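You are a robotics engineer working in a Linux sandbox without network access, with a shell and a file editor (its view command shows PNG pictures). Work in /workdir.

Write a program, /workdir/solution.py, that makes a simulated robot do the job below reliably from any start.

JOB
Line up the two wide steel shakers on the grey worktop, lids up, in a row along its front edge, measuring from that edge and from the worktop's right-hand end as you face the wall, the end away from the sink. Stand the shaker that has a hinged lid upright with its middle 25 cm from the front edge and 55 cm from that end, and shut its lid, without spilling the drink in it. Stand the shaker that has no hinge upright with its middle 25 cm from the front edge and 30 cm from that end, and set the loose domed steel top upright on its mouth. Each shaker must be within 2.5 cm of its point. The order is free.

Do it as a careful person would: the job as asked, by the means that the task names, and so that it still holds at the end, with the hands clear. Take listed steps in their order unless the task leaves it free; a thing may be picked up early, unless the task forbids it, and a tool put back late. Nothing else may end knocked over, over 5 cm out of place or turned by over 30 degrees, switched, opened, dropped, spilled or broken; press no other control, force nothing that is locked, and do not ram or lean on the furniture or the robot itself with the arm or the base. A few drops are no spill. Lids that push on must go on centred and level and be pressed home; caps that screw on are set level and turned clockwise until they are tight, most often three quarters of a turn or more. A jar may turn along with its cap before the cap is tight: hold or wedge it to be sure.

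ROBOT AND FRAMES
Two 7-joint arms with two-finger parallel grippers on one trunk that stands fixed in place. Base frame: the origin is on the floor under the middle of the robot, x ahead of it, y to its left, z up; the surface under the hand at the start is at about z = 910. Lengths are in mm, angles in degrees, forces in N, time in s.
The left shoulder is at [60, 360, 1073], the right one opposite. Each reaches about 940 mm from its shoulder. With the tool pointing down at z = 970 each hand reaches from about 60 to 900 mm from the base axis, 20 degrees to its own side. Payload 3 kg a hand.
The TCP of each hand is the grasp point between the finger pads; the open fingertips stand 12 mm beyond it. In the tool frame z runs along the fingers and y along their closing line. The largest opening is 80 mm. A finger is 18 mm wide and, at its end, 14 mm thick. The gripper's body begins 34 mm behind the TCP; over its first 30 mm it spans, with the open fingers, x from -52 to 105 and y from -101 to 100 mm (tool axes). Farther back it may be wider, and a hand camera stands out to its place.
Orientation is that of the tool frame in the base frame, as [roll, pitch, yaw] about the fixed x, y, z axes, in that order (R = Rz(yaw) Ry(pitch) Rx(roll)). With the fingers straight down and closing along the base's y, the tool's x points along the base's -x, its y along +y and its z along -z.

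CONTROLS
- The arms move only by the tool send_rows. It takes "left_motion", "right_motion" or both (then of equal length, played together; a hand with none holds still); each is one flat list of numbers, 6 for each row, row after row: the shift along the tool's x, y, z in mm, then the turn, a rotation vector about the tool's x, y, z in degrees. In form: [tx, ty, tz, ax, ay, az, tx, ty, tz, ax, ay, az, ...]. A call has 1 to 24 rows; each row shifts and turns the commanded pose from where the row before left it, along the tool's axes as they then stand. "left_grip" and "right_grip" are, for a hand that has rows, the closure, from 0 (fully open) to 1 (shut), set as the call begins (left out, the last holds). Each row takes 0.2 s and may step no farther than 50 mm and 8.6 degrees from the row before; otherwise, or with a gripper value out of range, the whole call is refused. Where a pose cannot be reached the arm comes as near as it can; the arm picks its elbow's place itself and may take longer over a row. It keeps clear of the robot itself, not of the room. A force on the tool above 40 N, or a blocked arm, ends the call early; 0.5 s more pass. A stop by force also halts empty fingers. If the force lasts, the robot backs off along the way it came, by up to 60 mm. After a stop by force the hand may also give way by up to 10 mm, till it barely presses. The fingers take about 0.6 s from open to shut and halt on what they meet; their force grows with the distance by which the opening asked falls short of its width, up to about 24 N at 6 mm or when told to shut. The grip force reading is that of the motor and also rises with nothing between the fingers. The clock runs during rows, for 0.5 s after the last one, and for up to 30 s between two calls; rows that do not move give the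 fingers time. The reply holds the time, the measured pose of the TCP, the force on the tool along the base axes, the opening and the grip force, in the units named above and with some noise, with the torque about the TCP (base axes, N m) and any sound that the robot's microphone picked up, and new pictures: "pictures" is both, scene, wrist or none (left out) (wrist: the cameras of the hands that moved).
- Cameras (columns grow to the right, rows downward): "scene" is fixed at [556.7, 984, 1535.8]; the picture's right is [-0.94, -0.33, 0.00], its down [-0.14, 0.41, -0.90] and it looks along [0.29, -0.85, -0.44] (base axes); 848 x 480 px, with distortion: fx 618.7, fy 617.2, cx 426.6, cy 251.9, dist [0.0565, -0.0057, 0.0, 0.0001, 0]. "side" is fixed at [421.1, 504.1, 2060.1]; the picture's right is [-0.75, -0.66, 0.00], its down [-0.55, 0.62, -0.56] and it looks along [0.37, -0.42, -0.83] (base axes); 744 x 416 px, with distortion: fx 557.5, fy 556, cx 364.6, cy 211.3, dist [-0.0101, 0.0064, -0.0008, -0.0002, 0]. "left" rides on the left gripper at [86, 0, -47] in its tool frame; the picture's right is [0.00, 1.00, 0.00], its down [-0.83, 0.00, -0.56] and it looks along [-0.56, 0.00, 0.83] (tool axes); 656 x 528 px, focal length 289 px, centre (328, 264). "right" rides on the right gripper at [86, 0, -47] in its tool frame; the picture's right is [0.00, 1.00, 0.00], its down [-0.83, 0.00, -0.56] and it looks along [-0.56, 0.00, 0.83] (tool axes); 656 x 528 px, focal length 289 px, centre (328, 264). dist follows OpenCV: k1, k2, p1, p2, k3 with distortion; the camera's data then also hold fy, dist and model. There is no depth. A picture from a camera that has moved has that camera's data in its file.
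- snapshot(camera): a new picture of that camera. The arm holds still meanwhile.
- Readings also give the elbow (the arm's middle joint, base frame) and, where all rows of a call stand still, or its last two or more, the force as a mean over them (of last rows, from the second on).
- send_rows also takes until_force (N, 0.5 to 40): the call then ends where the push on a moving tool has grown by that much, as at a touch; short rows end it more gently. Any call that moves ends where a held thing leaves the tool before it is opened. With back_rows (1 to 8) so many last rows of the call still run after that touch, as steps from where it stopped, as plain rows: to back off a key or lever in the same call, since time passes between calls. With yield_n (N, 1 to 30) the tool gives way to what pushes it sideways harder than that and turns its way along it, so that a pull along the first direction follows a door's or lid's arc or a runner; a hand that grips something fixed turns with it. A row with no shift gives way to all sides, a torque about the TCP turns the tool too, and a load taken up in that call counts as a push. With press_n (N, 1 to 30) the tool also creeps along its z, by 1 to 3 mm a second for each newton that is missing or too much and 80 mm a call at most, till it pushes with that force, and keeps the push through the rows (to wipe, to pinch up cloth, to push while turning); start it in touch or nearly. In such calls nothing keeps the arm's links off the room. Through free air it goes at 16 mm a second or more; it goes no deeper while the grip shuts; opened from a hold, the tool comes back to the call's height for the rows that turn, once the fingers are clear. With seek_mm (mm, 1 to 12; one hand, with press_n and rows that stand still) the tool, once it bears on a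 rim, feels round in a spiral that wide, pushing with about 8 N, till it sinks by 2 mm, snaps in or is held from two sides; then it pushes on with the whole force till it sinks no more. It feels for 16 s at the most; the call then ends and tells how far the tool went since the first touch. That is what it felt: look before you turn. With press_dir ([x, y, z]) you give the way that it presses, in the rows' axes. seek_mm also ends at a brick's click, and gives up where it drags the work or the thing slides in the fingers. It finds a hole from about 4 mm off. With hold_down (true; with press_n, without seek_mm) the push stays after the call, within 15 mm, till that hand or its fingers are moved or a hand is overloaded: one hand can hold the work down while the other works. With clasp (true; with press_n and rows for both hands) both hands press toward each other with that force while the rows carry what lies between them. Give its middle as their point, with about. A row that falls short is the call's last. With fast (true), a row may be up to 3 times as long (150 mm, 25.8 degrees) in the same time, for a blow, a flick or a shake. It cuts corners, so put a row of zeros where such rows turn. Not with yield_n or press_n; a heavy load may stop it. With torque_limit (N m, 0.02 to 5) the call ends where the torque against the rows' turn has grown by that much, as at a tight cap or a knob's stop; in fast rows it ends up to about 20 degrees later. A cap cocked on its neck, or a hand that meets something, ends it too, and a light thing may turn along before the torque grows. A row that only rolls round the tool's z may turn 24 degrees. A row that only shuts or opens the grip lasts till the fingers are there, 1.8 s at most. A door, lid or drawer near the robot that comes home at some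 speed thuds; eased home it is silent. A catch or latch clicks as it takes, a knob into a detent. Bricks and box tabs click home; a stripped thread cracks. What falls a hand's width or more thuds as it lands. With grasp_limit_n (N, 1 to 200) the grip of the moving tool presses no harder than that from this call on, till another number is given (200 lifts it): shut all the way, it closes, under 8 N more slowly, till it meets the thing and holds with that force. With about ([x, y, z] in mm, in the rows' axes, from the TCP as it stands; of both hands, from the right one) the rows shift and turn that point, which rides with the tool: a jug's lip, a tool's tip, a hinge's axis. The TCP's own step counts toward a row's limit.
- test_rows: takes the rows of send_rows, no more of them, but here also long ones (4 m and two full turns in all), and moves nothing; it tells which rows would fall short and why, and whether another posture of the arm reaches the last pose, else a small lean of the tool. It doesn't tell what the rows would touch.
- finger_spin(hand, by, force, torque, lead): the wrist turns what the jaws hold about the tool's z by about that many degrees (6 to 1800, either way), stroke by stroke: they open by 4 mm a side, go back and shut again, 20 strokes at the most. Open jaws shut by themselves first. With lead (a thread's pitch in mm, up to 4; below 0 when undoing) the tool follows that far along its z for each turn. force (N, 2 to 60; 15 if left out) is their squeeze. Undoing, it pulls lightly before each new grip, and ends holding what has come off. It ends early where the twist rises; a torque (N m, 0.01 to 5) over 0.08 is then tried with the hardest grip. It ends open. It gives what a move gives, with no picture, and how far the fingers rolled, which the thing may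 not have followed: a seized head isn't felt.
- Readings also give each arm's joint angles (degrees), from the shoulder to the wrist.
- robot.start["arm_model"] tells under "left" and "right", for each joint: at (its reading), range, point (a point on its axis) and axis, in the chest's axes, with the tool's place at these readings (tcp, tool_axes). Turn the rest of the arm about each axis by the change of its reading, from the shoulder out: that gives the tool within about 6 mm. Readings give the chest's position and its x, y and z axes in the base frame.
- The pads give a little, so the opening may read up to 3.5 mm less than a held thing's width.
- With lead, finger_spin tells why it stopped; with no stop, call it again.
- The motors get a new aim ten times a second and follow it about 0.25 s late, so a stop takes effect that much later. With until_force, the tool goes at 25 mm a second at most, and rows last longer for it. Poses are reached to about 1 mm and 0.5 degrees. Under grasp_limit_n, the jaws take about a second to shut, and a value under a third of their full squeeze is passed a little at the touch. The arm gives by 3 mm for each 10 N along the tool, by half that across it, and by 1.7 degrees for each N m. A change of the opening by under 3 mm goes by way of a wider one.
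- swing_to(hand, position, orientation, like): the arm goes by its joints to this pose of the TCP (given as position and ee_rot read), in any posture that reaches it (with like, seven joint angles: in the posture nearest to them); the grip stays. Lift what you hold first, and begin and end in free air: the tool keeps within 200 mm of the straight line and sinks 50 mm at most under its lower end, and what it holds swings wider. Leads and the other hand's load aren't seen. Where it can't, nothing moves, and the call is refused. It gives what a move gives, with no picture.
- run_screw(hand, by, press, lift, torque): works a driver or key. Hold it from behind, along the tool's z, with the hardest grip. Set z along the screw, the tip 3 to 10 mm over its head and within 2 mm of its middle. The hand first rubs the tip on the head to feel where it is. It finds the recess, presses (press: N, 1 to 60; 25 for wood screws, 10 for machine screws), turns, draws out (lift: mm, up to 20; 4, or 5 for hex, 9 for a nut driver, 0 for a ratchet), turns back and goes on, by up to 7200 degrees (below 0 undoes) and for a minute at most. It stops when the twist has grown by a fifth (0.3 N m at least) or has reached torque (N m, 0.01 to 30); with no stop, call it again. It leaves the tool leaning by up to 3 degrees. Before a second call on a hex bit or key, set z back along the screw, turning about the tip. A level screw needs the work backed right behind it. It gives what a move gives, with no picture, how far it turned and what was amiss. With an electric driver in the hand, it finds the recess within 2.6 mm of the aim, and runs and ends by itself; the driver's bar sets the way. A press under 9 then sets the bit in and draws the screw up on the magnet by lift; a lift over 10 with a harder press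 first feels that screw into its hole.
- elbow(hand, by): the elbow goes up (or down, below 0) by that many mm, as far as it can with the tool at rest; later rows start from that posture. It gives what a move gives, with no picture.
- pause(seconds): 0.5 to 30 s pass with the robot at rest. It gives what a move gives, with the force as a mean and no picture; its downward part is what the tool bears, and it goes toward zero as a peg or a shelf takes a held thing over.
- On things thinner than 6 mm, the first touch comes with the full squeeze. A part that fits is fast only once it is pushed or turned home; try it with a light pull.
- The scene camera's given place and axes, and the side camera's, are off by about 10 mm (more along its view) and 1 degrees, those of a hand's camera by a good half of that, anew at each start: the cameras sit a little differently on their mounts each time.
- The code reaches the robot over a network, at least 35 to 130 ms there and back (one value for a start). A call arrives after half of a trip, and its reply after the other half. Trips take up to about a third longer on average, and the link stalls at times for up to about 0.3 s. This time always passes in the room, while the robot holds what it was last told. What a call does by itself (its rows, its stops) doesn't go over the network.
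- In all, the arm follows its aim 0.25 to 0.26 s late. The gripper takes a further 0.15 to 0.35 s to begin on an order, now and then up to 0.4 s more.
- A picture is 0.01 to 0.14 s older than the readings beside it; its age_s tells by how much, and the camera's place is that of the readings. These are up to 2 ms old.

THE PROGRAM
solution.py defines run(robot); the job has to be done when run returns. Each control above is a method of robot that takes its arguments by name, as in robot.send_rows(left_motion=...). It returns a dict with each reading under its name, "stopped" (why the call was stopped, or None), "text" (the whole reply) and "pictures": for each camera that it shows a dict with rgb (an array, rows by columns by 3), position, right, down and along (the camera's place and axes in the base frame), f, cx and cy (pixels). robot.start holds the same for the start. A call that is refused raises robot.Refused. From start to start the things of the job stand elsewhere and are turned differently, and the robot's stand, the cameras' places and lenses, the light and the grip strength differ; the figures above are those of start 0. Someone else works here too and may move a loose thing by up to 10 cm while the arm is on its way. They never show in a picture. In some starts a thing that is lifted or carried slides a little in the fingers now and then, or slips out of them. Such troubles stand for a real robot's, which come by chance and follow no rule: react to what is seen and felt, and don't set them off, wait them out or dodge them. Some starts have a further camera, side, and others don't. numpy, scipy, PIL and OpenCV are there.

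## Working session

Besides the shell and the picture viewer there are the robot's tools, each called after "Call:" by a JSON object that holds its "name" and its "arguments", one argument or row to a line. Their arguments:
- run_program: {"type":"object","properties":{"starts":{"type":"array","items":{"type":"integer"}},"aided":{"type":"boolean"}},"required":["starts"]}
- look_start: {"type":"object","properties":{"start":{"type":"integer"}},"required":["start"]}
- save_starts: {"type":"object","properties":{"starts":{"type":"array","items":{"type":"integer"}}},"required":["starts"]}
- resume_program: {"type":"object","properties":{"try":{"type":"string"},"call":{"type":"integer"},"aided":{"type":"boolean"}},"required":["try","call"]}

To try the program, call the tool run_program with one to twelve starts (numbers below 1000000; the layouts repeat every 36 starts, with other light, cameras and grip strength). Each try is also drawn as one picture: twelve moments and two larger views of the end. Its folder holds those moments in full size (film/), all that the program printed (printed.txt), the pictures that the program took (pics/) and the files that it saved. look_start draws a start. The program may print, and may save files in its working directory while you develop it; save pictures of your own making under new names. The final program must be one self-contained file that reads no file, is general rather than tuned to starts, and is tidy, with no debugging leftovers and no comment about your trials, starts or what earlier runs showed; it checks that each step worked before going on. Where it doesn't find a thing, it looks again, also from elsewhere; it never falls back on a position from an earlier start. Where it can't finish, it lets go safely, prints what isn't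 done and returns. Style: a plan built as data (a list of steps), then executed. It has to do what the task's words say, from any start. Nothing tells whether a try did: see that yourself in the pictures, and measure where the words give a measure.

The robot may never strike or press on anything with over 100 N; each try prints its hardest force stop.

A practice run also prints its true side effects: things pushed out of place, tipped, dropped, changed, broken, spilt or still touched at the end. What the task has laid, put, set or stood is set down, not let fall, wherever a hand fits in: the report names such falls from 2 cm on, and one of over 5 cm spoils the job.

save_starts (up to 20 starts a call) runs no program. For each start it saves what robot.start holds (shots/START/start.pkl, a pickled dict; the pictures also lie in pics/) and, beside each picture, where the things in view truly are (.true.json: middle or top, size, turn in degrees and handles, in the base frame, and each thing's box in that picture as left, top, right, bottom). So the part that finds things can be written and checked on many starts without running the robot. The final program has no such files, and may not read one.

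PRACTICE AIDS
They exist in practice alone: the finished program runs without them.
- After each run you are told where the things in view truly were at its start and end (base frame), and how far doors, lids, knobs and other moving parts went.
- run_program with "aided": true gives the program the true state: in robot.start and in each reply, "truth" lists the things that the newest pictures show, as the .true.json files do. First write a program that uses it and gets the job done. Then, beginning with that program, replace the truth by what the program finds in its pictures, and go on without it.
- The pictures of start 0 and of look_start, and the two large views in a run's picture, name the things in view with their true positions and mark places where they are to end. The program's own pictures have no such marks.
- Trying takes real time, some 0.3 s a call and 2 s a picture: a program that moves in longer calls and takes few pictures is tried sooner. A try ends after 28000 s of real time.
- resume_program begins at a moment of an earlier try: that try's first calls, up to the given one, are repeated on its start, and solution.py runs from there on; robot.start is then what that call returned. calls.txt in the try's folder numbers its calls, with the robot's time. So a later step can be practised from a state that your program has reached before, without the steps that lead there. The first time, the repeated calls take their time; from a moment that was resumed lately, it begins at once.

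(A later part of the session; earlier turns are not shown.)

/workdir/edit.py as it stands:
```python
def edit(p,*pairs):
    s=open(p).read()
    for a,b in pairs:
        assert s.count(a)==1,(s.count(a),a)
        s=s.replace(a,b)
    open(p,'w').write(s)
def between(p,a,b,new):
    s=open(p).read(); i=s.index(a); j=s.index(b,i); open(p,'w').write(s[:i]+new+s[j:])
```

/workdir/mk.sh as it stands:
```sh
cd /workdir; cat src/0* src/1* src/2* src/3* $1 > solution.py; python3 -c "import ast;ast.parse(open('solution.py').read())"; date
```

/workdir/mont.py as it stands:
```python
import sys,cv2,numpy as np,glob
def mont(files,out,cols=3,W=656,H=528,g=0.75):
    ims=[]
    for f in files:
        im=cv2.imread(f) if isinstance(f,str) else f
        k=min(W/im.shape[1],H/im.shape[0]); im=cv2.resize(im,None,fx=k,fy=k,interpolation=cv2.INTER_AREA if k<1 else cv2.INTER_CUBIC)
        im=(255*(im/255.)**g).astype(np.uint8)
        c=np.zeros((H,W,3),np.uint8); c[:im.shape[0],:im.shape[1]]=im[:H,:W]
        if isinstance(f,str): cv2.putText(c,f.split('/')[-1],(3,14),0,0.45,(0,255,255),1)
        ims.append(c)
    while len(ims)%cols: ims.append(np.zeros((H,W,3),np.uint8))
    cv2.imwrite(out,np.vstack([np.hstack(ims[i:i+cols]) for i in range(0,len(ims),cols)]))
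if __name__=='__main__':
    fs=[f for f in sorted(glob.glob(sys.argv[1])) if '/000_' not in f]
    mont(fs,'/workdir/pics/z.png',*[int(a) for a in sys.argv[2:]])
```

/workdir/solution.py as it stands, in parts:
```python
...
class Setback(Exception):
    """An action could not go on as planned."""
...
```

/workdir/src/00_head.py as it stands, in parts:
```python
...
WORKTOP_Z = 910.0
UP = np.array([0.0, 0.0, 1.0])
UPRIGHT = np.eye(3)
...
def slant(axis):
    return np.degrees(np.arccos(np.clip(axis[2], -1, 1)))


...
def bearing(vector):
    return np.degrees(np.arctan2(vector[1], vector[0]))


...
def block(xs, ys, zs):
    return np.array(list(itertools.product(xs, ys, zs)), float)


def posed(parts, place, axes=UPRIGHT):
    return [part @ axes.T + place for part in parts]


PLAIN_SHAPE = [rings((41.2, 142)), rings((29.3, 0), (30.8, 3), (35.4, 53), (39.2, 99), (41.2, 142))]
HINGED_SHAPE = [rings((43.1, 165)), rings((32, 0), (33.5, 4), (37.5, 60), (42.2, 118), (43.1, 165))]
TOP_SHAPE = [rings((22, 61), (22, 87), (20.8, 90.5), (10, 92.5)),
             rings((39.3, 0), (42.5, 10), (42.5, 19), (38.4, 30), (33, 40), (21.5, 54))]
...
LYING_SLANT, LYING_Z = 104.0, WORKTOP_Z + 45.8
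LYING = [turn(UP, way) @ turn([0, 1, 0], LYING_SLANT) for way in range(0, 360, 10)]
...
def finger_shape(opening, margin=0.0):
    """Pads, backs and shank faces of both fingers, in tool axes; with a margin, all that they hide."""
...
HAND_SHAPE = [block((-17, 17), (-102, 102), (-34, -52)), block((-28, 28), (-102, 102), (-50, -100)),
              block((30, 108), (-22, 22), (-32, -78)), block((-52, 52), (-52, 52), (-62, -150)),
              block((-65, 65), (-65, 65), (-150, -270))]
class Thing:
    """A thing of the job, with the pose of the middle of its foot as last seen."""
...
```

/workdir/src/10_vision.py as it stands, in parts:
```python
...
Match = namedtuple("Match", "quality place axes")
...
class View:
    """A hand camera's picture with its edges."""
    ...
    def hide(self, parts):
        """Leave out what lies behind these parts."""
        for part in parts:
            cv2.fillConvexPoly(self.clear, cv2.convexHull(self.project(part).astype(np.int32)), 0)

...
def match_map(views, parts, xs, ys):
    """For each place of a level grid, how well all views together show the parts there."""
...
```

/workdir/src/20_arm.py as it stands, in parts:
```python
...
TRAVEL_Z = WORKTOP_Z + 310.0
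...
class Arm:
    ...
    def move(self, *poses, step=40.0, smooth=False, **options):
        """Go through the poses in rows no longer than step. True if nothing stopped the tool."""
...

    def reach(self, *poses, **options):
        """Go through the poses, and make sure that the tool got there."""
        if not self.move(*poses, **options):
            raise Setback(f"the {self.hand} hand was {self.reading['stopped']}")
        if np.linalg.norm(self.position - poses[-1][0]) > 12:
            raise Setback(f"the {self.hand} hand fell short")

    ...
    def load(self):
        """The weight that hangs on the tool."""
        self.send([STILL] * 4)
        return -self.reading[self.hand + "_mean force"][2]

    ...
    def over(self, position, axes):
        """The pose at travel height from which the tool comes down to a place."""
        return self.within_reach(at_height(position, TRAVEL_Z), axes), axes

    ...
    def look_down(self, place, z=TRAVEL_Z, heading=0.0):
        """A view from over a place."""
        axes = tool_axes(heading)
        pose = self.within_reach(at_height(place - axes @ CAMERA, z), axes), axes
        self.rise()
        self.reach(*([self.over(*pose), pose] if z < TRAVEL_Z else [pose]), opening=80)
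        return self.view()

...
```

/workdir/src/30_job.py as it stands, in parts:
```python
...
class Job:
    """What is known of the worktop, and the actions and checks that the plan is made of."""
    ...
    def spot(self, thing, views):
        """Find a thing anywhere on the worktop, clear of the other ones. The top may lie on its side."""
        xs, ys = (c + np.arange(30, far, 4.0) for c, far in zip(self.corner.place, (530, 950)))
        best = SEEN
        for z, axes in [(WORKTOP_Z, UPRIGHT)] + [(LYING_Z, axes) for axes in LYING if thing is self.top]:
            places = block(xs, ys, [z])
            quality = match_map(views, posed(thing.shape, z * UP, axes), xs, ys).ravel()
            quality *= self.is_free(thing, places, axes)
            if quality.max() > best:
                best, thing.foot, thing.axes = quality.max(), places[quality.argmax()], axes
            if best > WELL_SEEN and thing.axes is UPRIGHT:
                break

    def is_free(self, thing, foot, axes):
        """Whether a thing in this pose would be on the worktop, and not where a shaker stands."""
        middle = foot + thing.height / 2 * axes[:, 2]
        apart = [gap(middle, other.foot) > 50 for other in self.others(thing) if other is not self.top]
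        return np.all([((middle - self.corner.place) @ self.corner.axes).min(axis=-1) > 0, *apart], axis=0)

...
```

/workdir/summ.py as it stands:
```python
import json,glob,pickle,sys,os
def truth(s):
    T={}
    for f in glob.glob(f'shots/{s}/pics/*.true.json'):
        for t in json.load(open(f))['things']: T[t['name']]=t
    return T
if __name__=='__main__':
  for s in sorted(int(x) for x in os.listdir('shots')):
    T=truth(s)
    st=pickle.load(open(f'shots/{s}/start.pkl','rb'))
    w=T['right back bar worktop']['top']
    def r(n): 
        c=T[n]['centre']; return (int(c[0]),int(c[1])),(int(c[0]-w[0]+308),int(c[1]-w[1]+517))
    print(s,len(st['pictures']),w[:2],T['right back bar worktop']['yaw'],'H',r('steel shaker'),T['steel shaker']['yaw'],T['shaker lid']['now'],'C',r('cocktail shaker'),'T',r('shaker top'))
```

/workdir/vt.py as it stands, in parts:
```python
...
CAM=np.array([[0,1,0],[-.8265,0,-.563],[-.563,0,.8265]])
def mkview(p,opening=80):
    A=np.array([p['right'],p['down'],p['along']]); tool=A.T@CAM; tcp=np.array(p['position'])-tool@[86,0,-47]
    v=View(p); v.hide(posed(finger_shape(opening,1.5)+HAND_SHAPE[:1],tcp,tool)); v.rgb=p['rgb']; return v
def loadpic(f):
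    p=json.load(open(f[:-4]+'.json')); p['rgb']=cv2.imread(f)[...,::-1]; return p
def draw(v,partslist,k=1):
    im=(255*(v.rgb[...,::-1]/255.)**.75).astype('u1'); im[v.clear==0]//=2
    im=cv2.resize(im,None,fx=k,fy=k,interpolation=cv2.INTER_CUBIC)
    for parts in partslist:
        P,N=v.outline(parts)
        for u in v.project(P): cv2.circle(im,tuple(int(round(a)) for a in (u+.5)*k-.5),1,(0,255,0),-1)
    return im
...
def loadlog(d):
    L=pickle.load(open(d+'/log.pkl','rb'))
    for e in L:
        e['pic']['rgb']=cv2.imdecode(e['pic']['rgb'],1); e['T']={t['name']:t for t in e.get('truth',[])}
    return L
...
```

```bash
cd /workdir && cat > t20.py <<'E'
from vt import *
from mont import mont
d='runs/023_start225/pics/'
views=[mkview(loadpic(d+n+'.png')) for n in ('136_left','138_left','141_right','143_right')]
j=Job.__new__(Job); j.plain=Thing('p',PLAIN_SHAPE); j.hinged=Thing('h',HINGED_SHAPE); j.top=Thing('t',TOP_SHAPE); j.things=[j.top,j.plain,j.hinged]
j.plain.foot=np.array([831,-202,910.]); j.hinged.foot=np.array([832,52,910.]); j.hinged.lid=(83,0)
j.corner=Match(1,np.array([580,-500,910.]),np.eye(3))
xs, ys = (c + np.arange(30, far, 4.0) for c, far in zip(j.corner.place, (530, 950)))
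R=[]
for z,axes in [(WORKTOP_Z, UPRIGHT)] + [(LYING_Z, axes) for axes in LYING]:
    places=block(xs,ys,[z]); q=match_map(views,posed(TOP_SHAPE,z*UP,axes),xs,ys).ravel()*j.is_free(j.top,places,axes)
    R.append((q.max(),places[q.argmax()],axes))
R.sort(key=lambda r:-r[0])
for q,p,a in R[:8]: print(f'{q:.2f}',p,slant(a[:,2]),bearing(a[:,2]))
mont([draw(v,[posed(TOP_SHAPE,R[0][1],R[0][2])]) for v in views[:2]],'pics/z.png',2,656,528,1)
E
python3 t20.py
```

```text
0.31 [1106.   262.   955.8] 104.0 10.0
0.30 [1106.   266.   955.8] 104.0 0.0
0.30 [1106.   274.   955.8] 104.0 -19.999999999999993
0.30 [1106.   282.   955.8] 104.0 -30.00000000000003
0.30 [1010.   430.   955.8] 104.0 -10.000000000000004
0.28 [1106.   262.   955.8] 104.0 19.999999999999996
0.27 [1106.   258.   955.8] 104.0 29.999999999999993
0.27 [1106.   286.   955.8] 104.0 -40.00000000000002
```

```bash
cd /workdir && cp solution.py old/solution_023.py && sh mk.sh dev/wrap.py
```

```text
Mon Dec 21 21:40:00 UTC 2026
```

Call:
{"name": "run_program", "arguments": {
  "starts": [225,216],
  "aided": true
}}

```text
start 225: the program ran to its end; ended at 233 s after 100 calls; force stops 0; side effects: none; picture: runs/024_start225/film.png
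truly, at the start (base frame, mm): steel shaker middle [926.0, 200.0, 993.0], turned 0.0 degrees; right back bar worktop top [888.0, 17.0, 910.0], turned -90.0 degrees; shaker lid middle [926.0, 271.0, 1122.0], turned to 115.2 degrees (shut 0.0, open 120.0); cocktail shaker middle [845.0, -76.0, 981.0], turned -118.0 degrees; shaker top middle [876.0, -357.0, 956.0], turned -170.0 degrees
truly, at the end (base frame, mm): steel shaker middle [832.0, 51.0, 993.0], turned -4.0 degrees; right back bar worktop top [888.0, 17.0, 910.0], turned -90.0 degrees; shaker lid middle [832.0, 49.0, 1080.0], turned to -0.0 degrees (shut 0.0, open 120.0); cocktail shaker middle [829.0, -202.0, 981.0], turned -119.0 degrees; shaker top middle [830.0, -201.0, 1088.0], turned -171.0 degrees
truly, parts that move: shaker lid turns from 0 (shut) to 120 (open) degrees: 115.2 at the start, -0 to 115.9 on the way, -0 at the end; spray bottle trigger turns from 0 (shut) to 20 (open) degrees: -0 at the start, -0 to -0 on the way, -0 at the end; glasswasher start button slides from 0 (shut) to 2 (open) mm: -0 at the start, -0 to -0 on the way, -0 at the end
set the domed top on the plain shaker: the domed top is no longer under the hand

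start 216: the program ran to its end; ended at 229 s after 101 calls; force stops 0; side effects: none; picture: runs/024_start216/film.png
truly, at the start (base frame, mm): steel shaker middle [867.0, 150.0, 993.0], turned 0.0 degrees; right back bar worktop top [838.0, -33.0, 910.0], turned -90.0 degrees; shaker lid middle [867.0, 221.0, 1122.0], turned to 115.2 degrees (shut 0.0, open 120.0); cocktail shaker middle [717.0, -120.0, 981.0], turned 0.0 degrees; shaker top middle [763.0, -369.0, 956.0], turned 17.0 degrees
truly, at the end (base frame, mm): steel shaker middle [781.0, 1.0, 993.0], turned -6.0 degrees; right back bar worktop top [838.0, -33.0, 910.0], turned -90.0 degrees; shaker lid middle [781.0, -1.0, 1080.0], turned to -0.0 degrees (shut 0.0, open 120.0); cocktail shaker middle [780.0, -254.0, 981.0], turned -3.0 degrees; shaker top middle [779.0, -255.0, 1088.0], turned 3.0 degrees
truly, parts that move: shaker lid turns from 0 (shut) to 120 (open) degrees: 115.2 at the start, -0 to 116.2 on the way, -0 at the end; spray bottle trigger turns from 0 (shut) to 20 (open) degrees: -0 at the start, -0 to -0 on the way, -0 at the end; glasswasher start button slides from 0 (shut) to 2 (open) mm: -0 at the start, -0 to -0 on the way, -0 at the end
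set the domed top on the plain shaker: the fingers don't hold the domed top
```

```bash
cd /workdir && cat > t20.py <<'E'
from vt import *
from mont import mont
d='runs/023_start225/pics/'
def tool_of(p):
    A=np.array([p['right'],p['down'],p['along']]); tool=A.T@CAM; return np.array(p['position'])-tool@[86,0,-47],tool
for n in ('129_right','132_right','136_left','138_left','141_right','143_right'): print(n,tool_of(loadpic(d+n+'.png'))[0])
views=[mkview(loadpic(d+n+'.png')) for n in ('136_left','138_left','141_right','143_right')]
mont([draw(v,[]) for v in views],'pics/z.png',2,656,528,1)
E
python3 t20.py; grep -E 'spot|corner' runs/024_start225/trace.txt; sed -n 1,30p runs/024_start225/trace.txt | cut -c1-150
```

```text
129_right [ 708.35 -262.46 1219.6 ]
132_right [ 713.13 -282.35 1269.18]
136_left [ 735.21  120.94 1269.43]
138_left [ 754.95  319.44 1270.3 ]
141_right [ 635.46 -379.94 1269.82]
143_right [ 695.74 -119.1  1270.26]
  22.3 corner [ 580.4 -497.   910. ] 0.77 0.5
  35.4 corner [ 578. -498.  910.] 0.74 0.0
  35.4 spot domed top [ 872. -356.  910.] slant 0.0 ERR [-4.   1.   0.2] true tilt 0 corner [ 578. -498.  910.] 0.74 0.0
  35.4 spot plain shaker [844. -72. 910.] slant 0.0 ERR [-1.  4.  0.] true tilt 0 corner [ 578. -498.  910.] 0.74 0.0
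  35.4 spot hinged shaker [928. 204. 910.] slant 0.0 ERR [ 2.   4.  -0.5] true tilt 0 corner [ 578. -498.  910.] 0.74 0.0
   3.8     face_camera_out l 16 [456.1, 165.6, 1347.3] [180.   0.  -0.] F [0.0, -0.7, -0.2] T [-0.02, 0.01, 0.03] w 79.6  
   7.6     face_camera_out r 16 [490.7, -205.8, 1327.3] [180.   0.   0.] F [0.8, 0.0, 0.5] T [0.01, 0.01, 0.01] w 80.1  
   9.7     move r 7 [558.5, -399.7, 1271.0] [-180.  -34.   -0.] F [-0.6, -0.9, 0.6] T [0.02, 0.01, 0.05] w 80.1  
  12.1     move l 9 [735.0, 122.4, 1270.8] [-180.  -34.    0.] F [0.5, 0.5, 0.4] T [0.02, -0.02, 0.01] w 79.6  
  12.1   pic 0 left
  12.1 find reach 16 q 0.54 [ 738.1  122.8 1286.3] slant 145.9
  14.9     move l 6 [754.5, 319.7, 1270.6] [180. -34.   0.] F [-1.1, -0.4, 1.1] T [0.01, 0.0, 0.0] w 79.6  
  14.9   pic 1 left
  14.9 find reach 16 q 0.53 [ 758.1  319.7 1285.6] slant 145.8
  17.8     move l 7 [561.0, 401.8, 1270.7] [-180.  -34.    0.] F [-0.3, 0.2, -0.7] T [0.02, 0.0, -0.01] w 79.6  
  19.0     move r 3 [635.7, -379.9, 1269.7] [-180.  -34.   -0.] F [-0.3, -0.2, -0.3] T [-0.02, 0.02, 0.0] w 80.1  
  19.0   pic 2 right
  19.0 find reach 16 q 0.57 [ 636.5 -375.9 1269. ] slant 146.0
  22.3     move r 8 [695.1, -120.2, 1268.0] [180. -34.  -0.] F [0.2, 0.4, -0.6] T [-0.02, -0.02, -0.01] w 80.1  
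  22.3   pic 3 right
  22.3 find reach 16 q 0.46 [ 695.8 -116.7 1267. ] slant 146.0
  22.3 corner [ 580.4 -497.   910. ] 0.77 0.5
  29.0     move r 14 [575.8, -406.3, 1040.9] [-180.  -34.   -0.] F [1.0, 0.2, -0.4] T [-0.08, -0.01, 0.0] w 80.1  
  29.0   pic 4 right
  31.6     move r 9 [573.9, -406.7, 1221.0] [-180.  -34.   -0.] F [-0.1, 0.2, -0.4] T [0.0, 0.0, 0.01] w 80.1  
  35.4     move r 16 [572.4, -47.0, 1038.9] [180. -34.   0.] F [0.4, 0.1, 0.2] T [0.02, 0.0, 0.0] w 80.1  
  35.4   pic 5 right
  35.4 corner [ 578. -498.  910.] 0.74 0.0
  35.4 spot domed top [ 872. -356.  910.] slant 0.0 ERR [-4.   1.   0.2] true tilt 0 corner [ 578. -498.  910.] 0.74 0.0
  35.4 spot plain shaker [844. -72. 910.] slant 0.0 ERR [-1.  4.  0.] true tilt 0 corner [ 578. -498.  910.] 0.74 0.0
  35.4 spot hinged shaker [928. 204. 910.] slant 0.0 ERR [ 2.   4.  -0.5] true tilt 0 corner [ 578. -498.  910.] 0.74 0.0
  46.9     move r 9 [572.4, -47.4, 1220.6] [180. -34.   0.] F [-0.9, 0.1, 0.0] T [0.03, 0.03, -0.02] w 80.1  
  50.0     move r 12 [825.1, -356.0, 1219.8] [-180.  -34.    0.] F [-0.1, 1.0, 0.0] T [-0.04, -0.02, -0.05] w 80.1  
  50.0   pic 6 right
  50.0 find reach 16 q 0.53 [ 826.1 -352.1 1218.6] slant 146.1
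```

Call:
{"name": "resume_program", "arguments": {
  "try": "023_start225",
  "call": 106,
  "aided": true
}}

```text
start 225: the program ran to its end; ended at 467 s after 96 calls; force stops 0; side effects: none; picture: runs/025_start225/film.png
truly, at the start (base frame, mm): steel shaker middle [926.0, 200.0, 993.0], turned 0.0 degrees; right back bar worktop top [888.0, 17.0, 910.0], turned -90.0 degrees; shaker lid middle [926.0, 271.0, 1122.0], turned to 115.2 degrees (shut 0.0, open 120.0); cocktail shaker middle [845.0, -76.0, 981.0], turned -118.0 degrees; shaker top middle [876.0, -357.0, 956.0], turned -170.0 degrees
truly, at the end (base frame, mm): steel shaker middle [770.0, -39.0, 993.0], turned -1.0 degrees; right back bar worktop top [888.0, 17.0, 910.0], turned -90.0 degrees; shaker lid middle [770.0, -41.0, 1080.0], turned to -0.0 degrees (shut 0.0, open 120.0); cocktail shaker middle [831.0, -198.0, 981.0], turned -130.0 degrees; shaker top middle [832.0, -197.0, 1088.0], turned 88.0 degrees
truly, parts that move: shaker lid turns from 0 (shut) to 120 (open) degrees: 115.2 at the start, -0 to 116.1 on the way, -0 at the end; spray bottle trigger turns from 0 (shut) to 20 (open) degrees: -0 at the start, -0 to -0 on the way, -0 at the end; glasswasher start button slides from 0 (shut) to 2 (open) mm: -0 at the start, -0 to -0 on the way, -0 at the end; back bar cupboard door turns from 0 (shut) to 94 (open) degrees: 0 at the start, 0 to 0 on the way, 0 at the end
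stand the hinged shaker on its point: the hinged shaker is not where it was
stand the hinged shaker on its point: the hinged shaker is not where it was
stand the hinged shaker on its point: the hinged shaker is not where it was
stand the hinged shaker on its point: the hinged shaker is not where it was
Not done: find the hinged shaker
Not done: stand the hinged shaker on its point
Not done: shut the hinged lid
```

```bash
cd /workdir && grep -E 'PRINT|spot|follow|choose' runs/025_start225/trace.txt | sed 's/  */ /g' | cut -c1-170 | head -40
```

```text
 270.7 spot domed top [ 680. -284. 955.8] slant 104.0 ERR [-3.4 -0.1 0.6] true tilt 104 corner [ 578. -498. 910.] 0.76 0.0
 270.7 spot plain shaker [ 832. -200. 910.] slant 0.0 ERR [ 1. -2. 0.] true tilt 0 corner [ 578. -498. 910.] 0.76 0.0
 270.7 spot hinged shaker [768. -40. 910.] slant 0.0 ERR [-2. -1. -0.5] true tilt 0 corner [ 578. -498. 910.] 0.76 0.0
 305.5 follow_top True domed top [ 687.5 -279.6 955.8] slant 104.0 ERR [0.6 2.1 0.6] true tilt 104 way 125
 305.5 choose_grip head -55 tilt 48 off [-40.2 57.1 -17.4] end [ 688. -308. 1005.] -45 45
 342.2 follow_top True domed top [ 687.4 -305.8 910. ] slant 0.0 ERR [-1.6 2.2 0.2] true tilt 0 way 0
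 345.5 follow True plain shaker [ 831.6 -197.6 910. ] slant 0.0 ERR [0.6 0.4 0. ] true tilt 0
 351.8 follow True hinged shaker [769.8 -37. 910. ] slant 0.0 ERR [-0.2 2. -0.5] true tilt 0
 351.8 follow_lid False hinged shaker [769.8 -37. 910. ] slant 0.0 ERR [-0.2 2. -0.5] true tilt 0 False
 355.0 follow True hinged shaker [769.7 -38.7 910. ] slant 0.0 ERR [-0.3 0.3 -0.5] true tilt 0
 355.0 follow_lid False hinged shaker [769.7 -38.7 910. ] slant 0.0 ERR [-0.3 0.3 -0.5] true tilt 0 False
 355.0 PRINT stand the hinged shaker on its point: the hinged shaker is not where it was
 366.0 spot hinged shaker [764. -36. 910.] slant 0.0 ERR [-6. 3. -0.5] true tilt 0 corner [ 578. -498. 910.] 0.76 0.0
 375.3 follow True hinged shaker [769.7 -37. 910. ] slant 0.0 ERR [-0.3 2. -0.5] true tilt 0
 375.3 follow_lid False hinged shaker [769.7 -37. 910. ] slant 0.0 ERR [-0.3 2. -0.5] true tilt 0 False
 377.6 follow True hinged shaker [769.9 -37.8 910. ] slant 0.0 ERR [-0.1 1.2 -0.5] true tilt 0
 377.6 follow_lid False hinged shaker [769.9 -37.8 910. ] slant 0.0 ERR [-0.1 1.2 -0.5] true tilt 0 False
 377.6 PRINT stand the hinged shaker on its point: the hinged shaker is not where it was
 389.2 spot hinged shaker [768. -36. 910.] slant 0.0 ERR [-2. 3. -0.5] true tilt 0 corner [ 578. -498. 910.] 0.76 0.0
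 397.6 follow True hinged shaker [769.9 -37.1 910. ] slant 0.0 ERR [-0.1 1.9 -0.5] true tilt 0
 397.6 follow_lid False hinged shaker [769.9 -37.1 910. ] slant 0.0 ERR [-0.1 1.9 -0.5] true tilt 0 False
 399.9 follow True hinged shaker [769.7 -37.8 910. ] slant 0.0 ERR [-0.3 1.2 -0.5] true tilt 0
 399.9 follow_lid False hinged shaker [769.7 -37.8 910. ] slant 0.0 ERR [-0.3 1.2 -0.5] true tilt 0 False
 399.9 PRINT stand the hinged shaker on its point: the hinged shaker is not where it was
 410.6 spot hinged shaker [768. -36. 910.] slant 0.0 ERR [-2. 3. -0.5] true tilt 0 corner [ 578. -498. 910.] 0.76 0.0
 418.7 follow True hinged shaker [769.6 -37.4 910. ] slant 0.0 ERR [-0.4 1.6 -0.5] true tilt 0
 418.7 follow_lid False hinged shaker [769.6 -37.4 910. ] slant 0.0 ERR [-0.4 1.6 -0.5] true tilt 0 False
 421.2 follow True hinged shaker [769.5 -37.9 910. ] slant 0.0 ERR [-0.5 1.1 -0.5] true tilt 0
 421.2 follow_lid False hinged shaker [769.5 -37.9 910. ] slant 0.0 ERR [-0.5 1.1 -0.5] true tilt 0 False
 421.2 PRINT stand the hinged shaker on its point: the hinged shaker is not where it was
 425.4 choose_grip head 0 tilt 34 off [ 0. 0. 72.] end [ 831.6 -197.6 1139. ] 0 34
 436.4 follow True domed top [ 688.9 -307.7 910. ] slant 0.0 ERR [-0.1 0.3 0.2] true tilt 0
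 445.7 follow True plain shaker [ 831.9 -197.5 910. ] slant 0.0 ERR [0.9 0.5 0. ] true tilt 0
 462.5 follow_top True domed top [ 831.1 -196.3 1042. ] slant 0.0 ERR [-0.9 0.7 0.2] true tilt 0 way 0
 464.1 follow_top True domed top [ 831. -196.4 1042. ] slant 0.0 ERR [-1. 0.6 0.2] true tilt 0 way 0
 466.9 PRINT Not done: find the hinged shaker
 466.9 PRINT Not done: stand the hinged shaker on its point
 466.9 PRINT Not done: shut the hinged lid
```

View /workdir/pics/z.png

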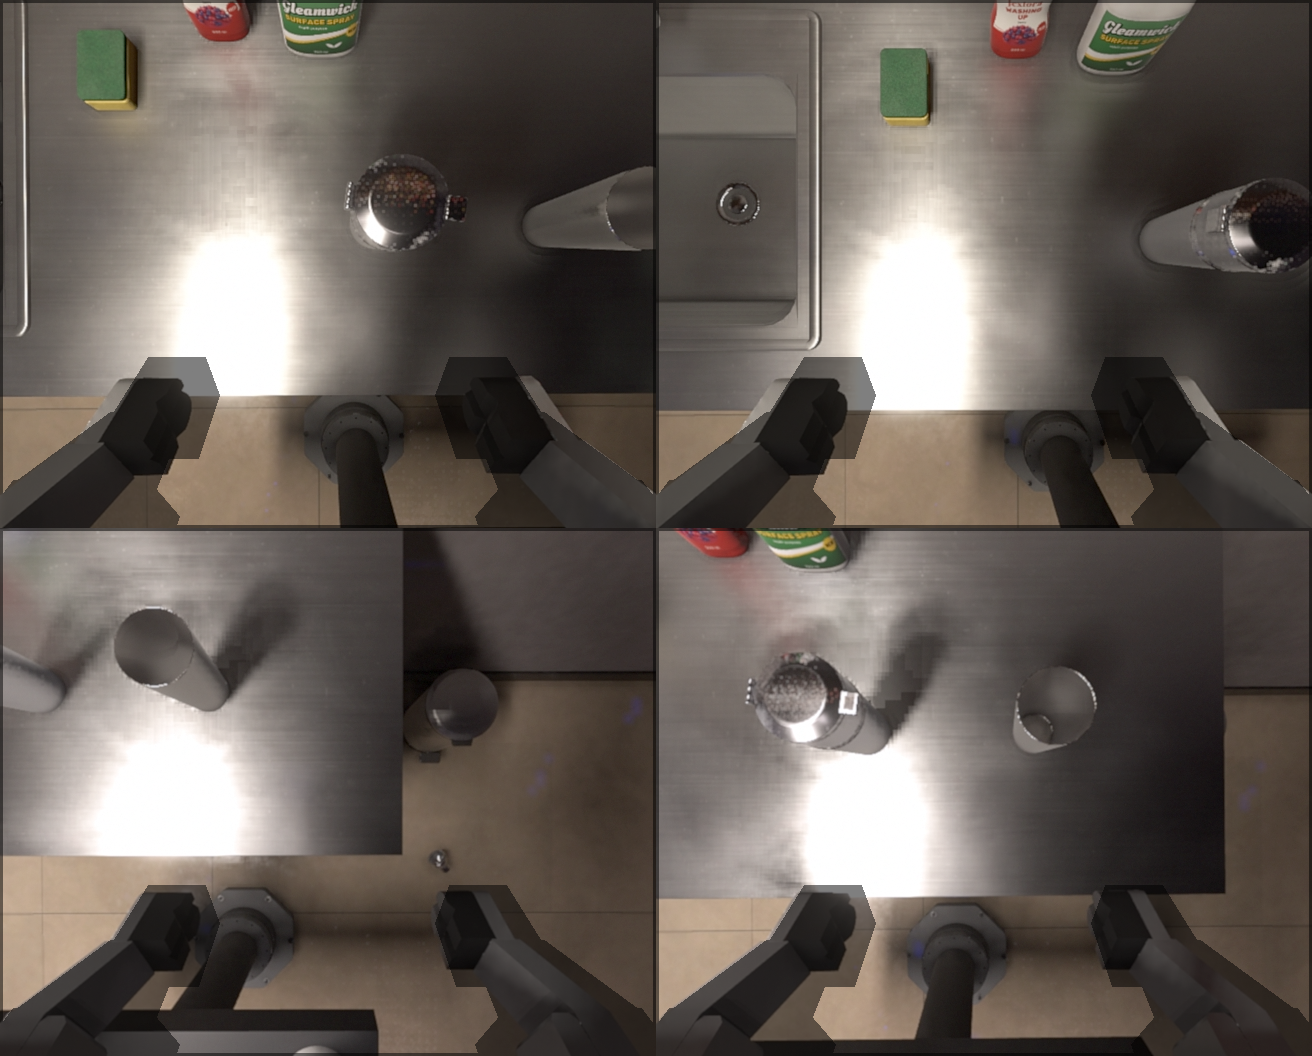

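```bash
cd /workdir && ls runs/025_start225/film; head -5 runs/025_start225/calls.txt; python3 - <<'E'
from vt import *
L=loadlog('runs/025_start225')
for e in L[:8]: print(e['t'],e['hand'],e['tcp'],{k:v.get('centre') for k,v in e['T'].items() if 'shaker' in k})
E
sed -n 1,12p runs/025_start225/trace.txt | cut -c1-150
python3 - <<'E'
import os; os.chdir('/workdir')
from vt import *
d='runs/023_start225/pics/'
def mk(n,err):
    p=loadpic(d+n+'.png'); A=np.array([p['right'],p['down'],p['along']]); tool=A.T@CAM; tcp=np.array(p['position'])-tool@[86,0,-47]
    v=View(p,np.array(err)); v.hide(posed(finger_shape(80,1.5)+HAND_SHAPE[:1],tcp,tool)); v.rgb=p['rgb']; return v
views=[mk(n,(3.3,.2,15.3) if 'left' in n else (.8,3.8,-1)) for n in ('136_left','138_left','141_right','143_right')]
j=Job.__new__(Job); j.plain=Thing('p',PLAIN_SHAPE); j.hinged=Thing('h',HINGED_SHAPE); j.top=Thing('t',TOP_SHAPE); j.things=[j.top,j.plain,j.hinged]
j.plain.foot=np.array([831,-202,910.]); j.hinged.foot=np.array([832,52,910.]); j.hinged.lid=(83,0)
j.corner=Match(1,np.array([578,-498,910.]),np.eye(3))
xs, ys = (c + np.arange(30, far, 4.0) for c, far in zip(j.corner.place, (530, 950)))
R=[]
for z,axes in [(WORKTOP_Z, UPRIGHT)] + [(LYING_Z, axes) for axes in LYING]:
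    places=block(xs,ys,[z]); q=match_map(views,posed(TOP_SHAPE,z*UP,axes),xs,ys).ravel()*j.is_free(j.top,places,axes)
    R.append((q.max(),places[q.argmax()],axes))
R.sort(key=lambda r:-r[0])
for q,p,a in R[:4]: print(f'{q:.2f}',p,slant(a[:,2]),bearing(a[:,2]))
E
```

```text
00_0s.png
01_24s.png
02_65s.png
03_91s.png
04_116s.png
05_137s.png
06_179s.png
07_211s.png
08_264s.png
09_339s.png
10_419s.png
11_467s.png
1 3.8 s send_rows
2 7.6 s send_rows
3 9.6 s send_rows
4 12.0 s send_rows
5 12.1 s snapshot
246.9 left [ 734.5  120.6 1269.1] {'steel shaker': [770.0, -39.0, 993.0], 'shaker lid': [770.0, -41.0, 1080.0], 'cocktail shaker': [831.0, -198.0, 981.0], 'shaker top': [661.0, -245.0, 944.0]}
250.0 left [ 754.1  318.7 1269.7] {'steel shaker': [770.0, -39.0, 993.0], 'shaker lid': [770.0, -41.0, 1080.0], 'cocktail shaker': [831.0, -198.0, 981.0], 'shaker top': [661.0, -245.0, 944.0]}
254.3 right [ 635.2 -379.8 1270.3] {'steel shaker': [770.0, -39.0, 993.0], 'shaker lid': [770.0, -41.0, 1080.0], 'cocktail shaker': [831.0, -198.0, 981.0], 'shaker top': [661.0, -245.0, 944.0]}
257.5 right [ 694.5 -118.7 1269.2] {'steel shaker': [770.0, -39.0, 993.0], 'shaker lid': [770.0, -41.0, 1080.0], 'cocktail shaker': [831.0, -198.0, 981.0], 'shaker top': [661.0, -245.0, 944.0]}
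264.3 right [ 571.4 -407.6 1040.4] {'steel shaker': [770.0, -39.0, 993.0], 'shaker lid': [770.0, -41.0, 1080.0], 'cocktail shaker': [831.0, -198.0, 981.0], 'shaker top': [661.0, -245.0, 944.0]}
270.7 right [ 569.8  -48.5 1038.6] {'steel shaker': [770.0, -39.0, 993.0], 'shaker lid': [770.0, -41.0, 1080.0], 'cocktail shaker': [831.0, -198.0, 981.0], 'shaker top': [661.0, -245.0, 944.0]}
305.5 right [ 635.7 -285.7 1218.8] {'steel shaker': [770.0, -39.0, 993.0], 'shaker lid': [770.0, -41.0, 1080.0], 'cocktail shaker': [831.0, -198.0, 981.0], 'shaker top': [661.0, -245.0, 944.0]}
342.2 right [ 653.8 -317.9 1219.7] {'steel shaker': [770.0, -39.0, 993.0], 'shaker lid': [770.0, -41.0, 1080.0], 'cocktail shaker': [831.0, -198.0, 981.0], 'shaker top': [689.0, -308.0, 956.0]}
 244.4     move r 6 [559.4, -400.1, 1270.9] [180. -34.   0.] F [-0.2, -0.1, 0.3] T [0.0, -0.02, 0.06] w 80.0  
 246.9     move l 9 [734.5, 120.6, 1269.1] [-180.  -34.   -0.] F [-0.1, 0.4, 1.2] T [0.0, -0.03, 0.02] w 79.8  
 246.9   pic 0 left
 246.9 find reach 16 q 0.56 [ 738.  120. 1284.] slant 145.9
 250.0     move l 7 [754.1, 318.7, 1269.7] [180. -34.   0.] F [-0.5, 0.1, -0.1] T [-0.04, 0.01, 0.02] w 79.8  
 250.0   pic 1 left
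 250.0 find reach 16 q 0.51 [ 757.6  318.7 1284.4] slant 146.3
 253.0     move l 7 [559.3, 400.3, 1270.7] [-180.  -34.    0.] F [-0.4, 0.1, 0.1] T [0.02, 0.01, -0.01] w 79.8  
 254.3     move r 3 [635.2, -379.8, 1270.3] [-180.  -34.   -0.] F [-0.9, -1.2, -1.0] T [0.03, -0.03, -0.04] w 80.0  
 254.3   pic 2 right
 254.3 find reach 16 q 0.57 [ 636.3 -375.5 1269.3] slant 146.2
 257.5     move r 8 [694.5, -118.7, 1269.2] [180. -34.   0.] F [-0.1, 0.4, 0.7] T [0.03, -0.02, -0.01] w 80.0  
0.44 [1104.   260.   955.8] 104.0 10.0
0.43 [1104.   264.   955.8] 104.0 0.0
0.41 [1104.   268.   955.8] 104.0 -10.000000000000004
0.40 [1104.   256.   955.8] 104.0 19.999999999999996
```

View /workdir/runs/025_start225/film.png

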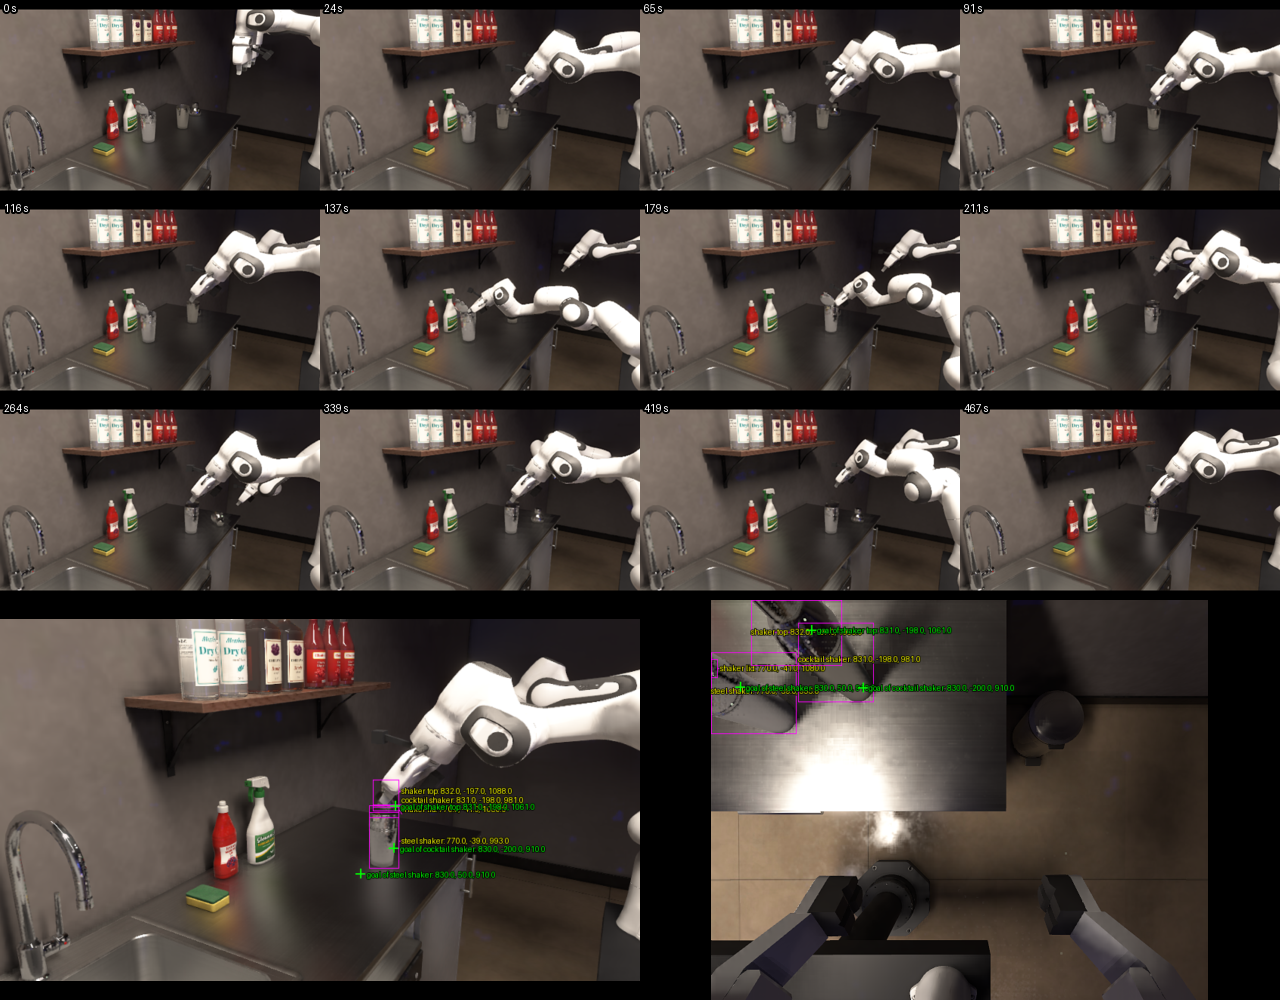

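```bash
cd /workdir && python3 - <<'E'
from edit import *
edit('src/30_job.py',
 ("zip(self.corner.place, (530, 950)))","zip(self.corner.place, (470, 860)))"),
 ('"""Find a thing anywhere on the worktop, clear of the other ones. The top may lie on its side."""',
  '"""Find a thing on the open part of the worktop, clear of the other ones. The top may lie on its side."""'))
edit('src/20_arm.py',
 ('''    def reach(self, *poses, **options):
        """Go through the poses, and make sure that the tool got there."""
        if not self.move(*poses, **options):
            raise Setback(f"the {self.hand} hand was {self.reading['stopped']}")
        if np.linalg.norm(self.position - poses[-1][0]) > 12:
''','''    def approach(self, *poses, **options):
        """Go as near to the poses as the arm can, and make sure that nothing stopped it."""
        if not self.move(*poses, **options):
            raise Setback(f"the {self.hand} hand was {self.reading['stopped']}")

    def reach(self, *poses, **options):
        """Go through the poses, and make sure that the tool got there."""
        self.approach(*poses, **options)
        if np.linalg.norm(self.position - poses[-1][0]) > 12:
'''),
 ("        self.reach(*([self.over(*pose), pose] if z < TRAVEL_Z else [pose]), opening=80)","        self.approach(*([self.over(*pose), pose] if z < TRAVEL_Z else [pose]), opening=80)"))
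E
sh mk.sh; awk 'length>120' solution.py; ls shots | tr '\n' ' '; python3 - <<'E'
import glob,json,numpy as np
D=[]
for f in glob.glob('/workdir/shots/*/pics/000_scene.true.json')+glob.glob('/workdir/shots/*/pics/000_side.true.json'):
    T=json.load(open(f)); T=T if isinstance(T,list) else T.get('things',T)
    T={t['name']:t for t in T}
    w=[t for n,t in T.items() if 'worktop' in n and 'right' in n]
    if not w: continue
    c=np.array(w[0].get('top',w[0].get('centre')))[:2]+[-308,-517]
    for n in ('steel shaker','cocktail shaker','shaker top'):
        if n in T: D.append(np.array(T[n]['centre'])[:2]-c)
D=np.array(D); print(len(D),D.min(0),D.max(0))
E
```

```text
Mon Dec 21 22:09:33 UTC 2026
0 1 10 11 12 13 14 15 16 17 18 19 2 20 21 22 23 24 25 26 27 28 29 3 30 31 32 33 34 35 36 37 38 39 4 5 6 7 8 9 240 [178. 139.] [406. 719.]
```

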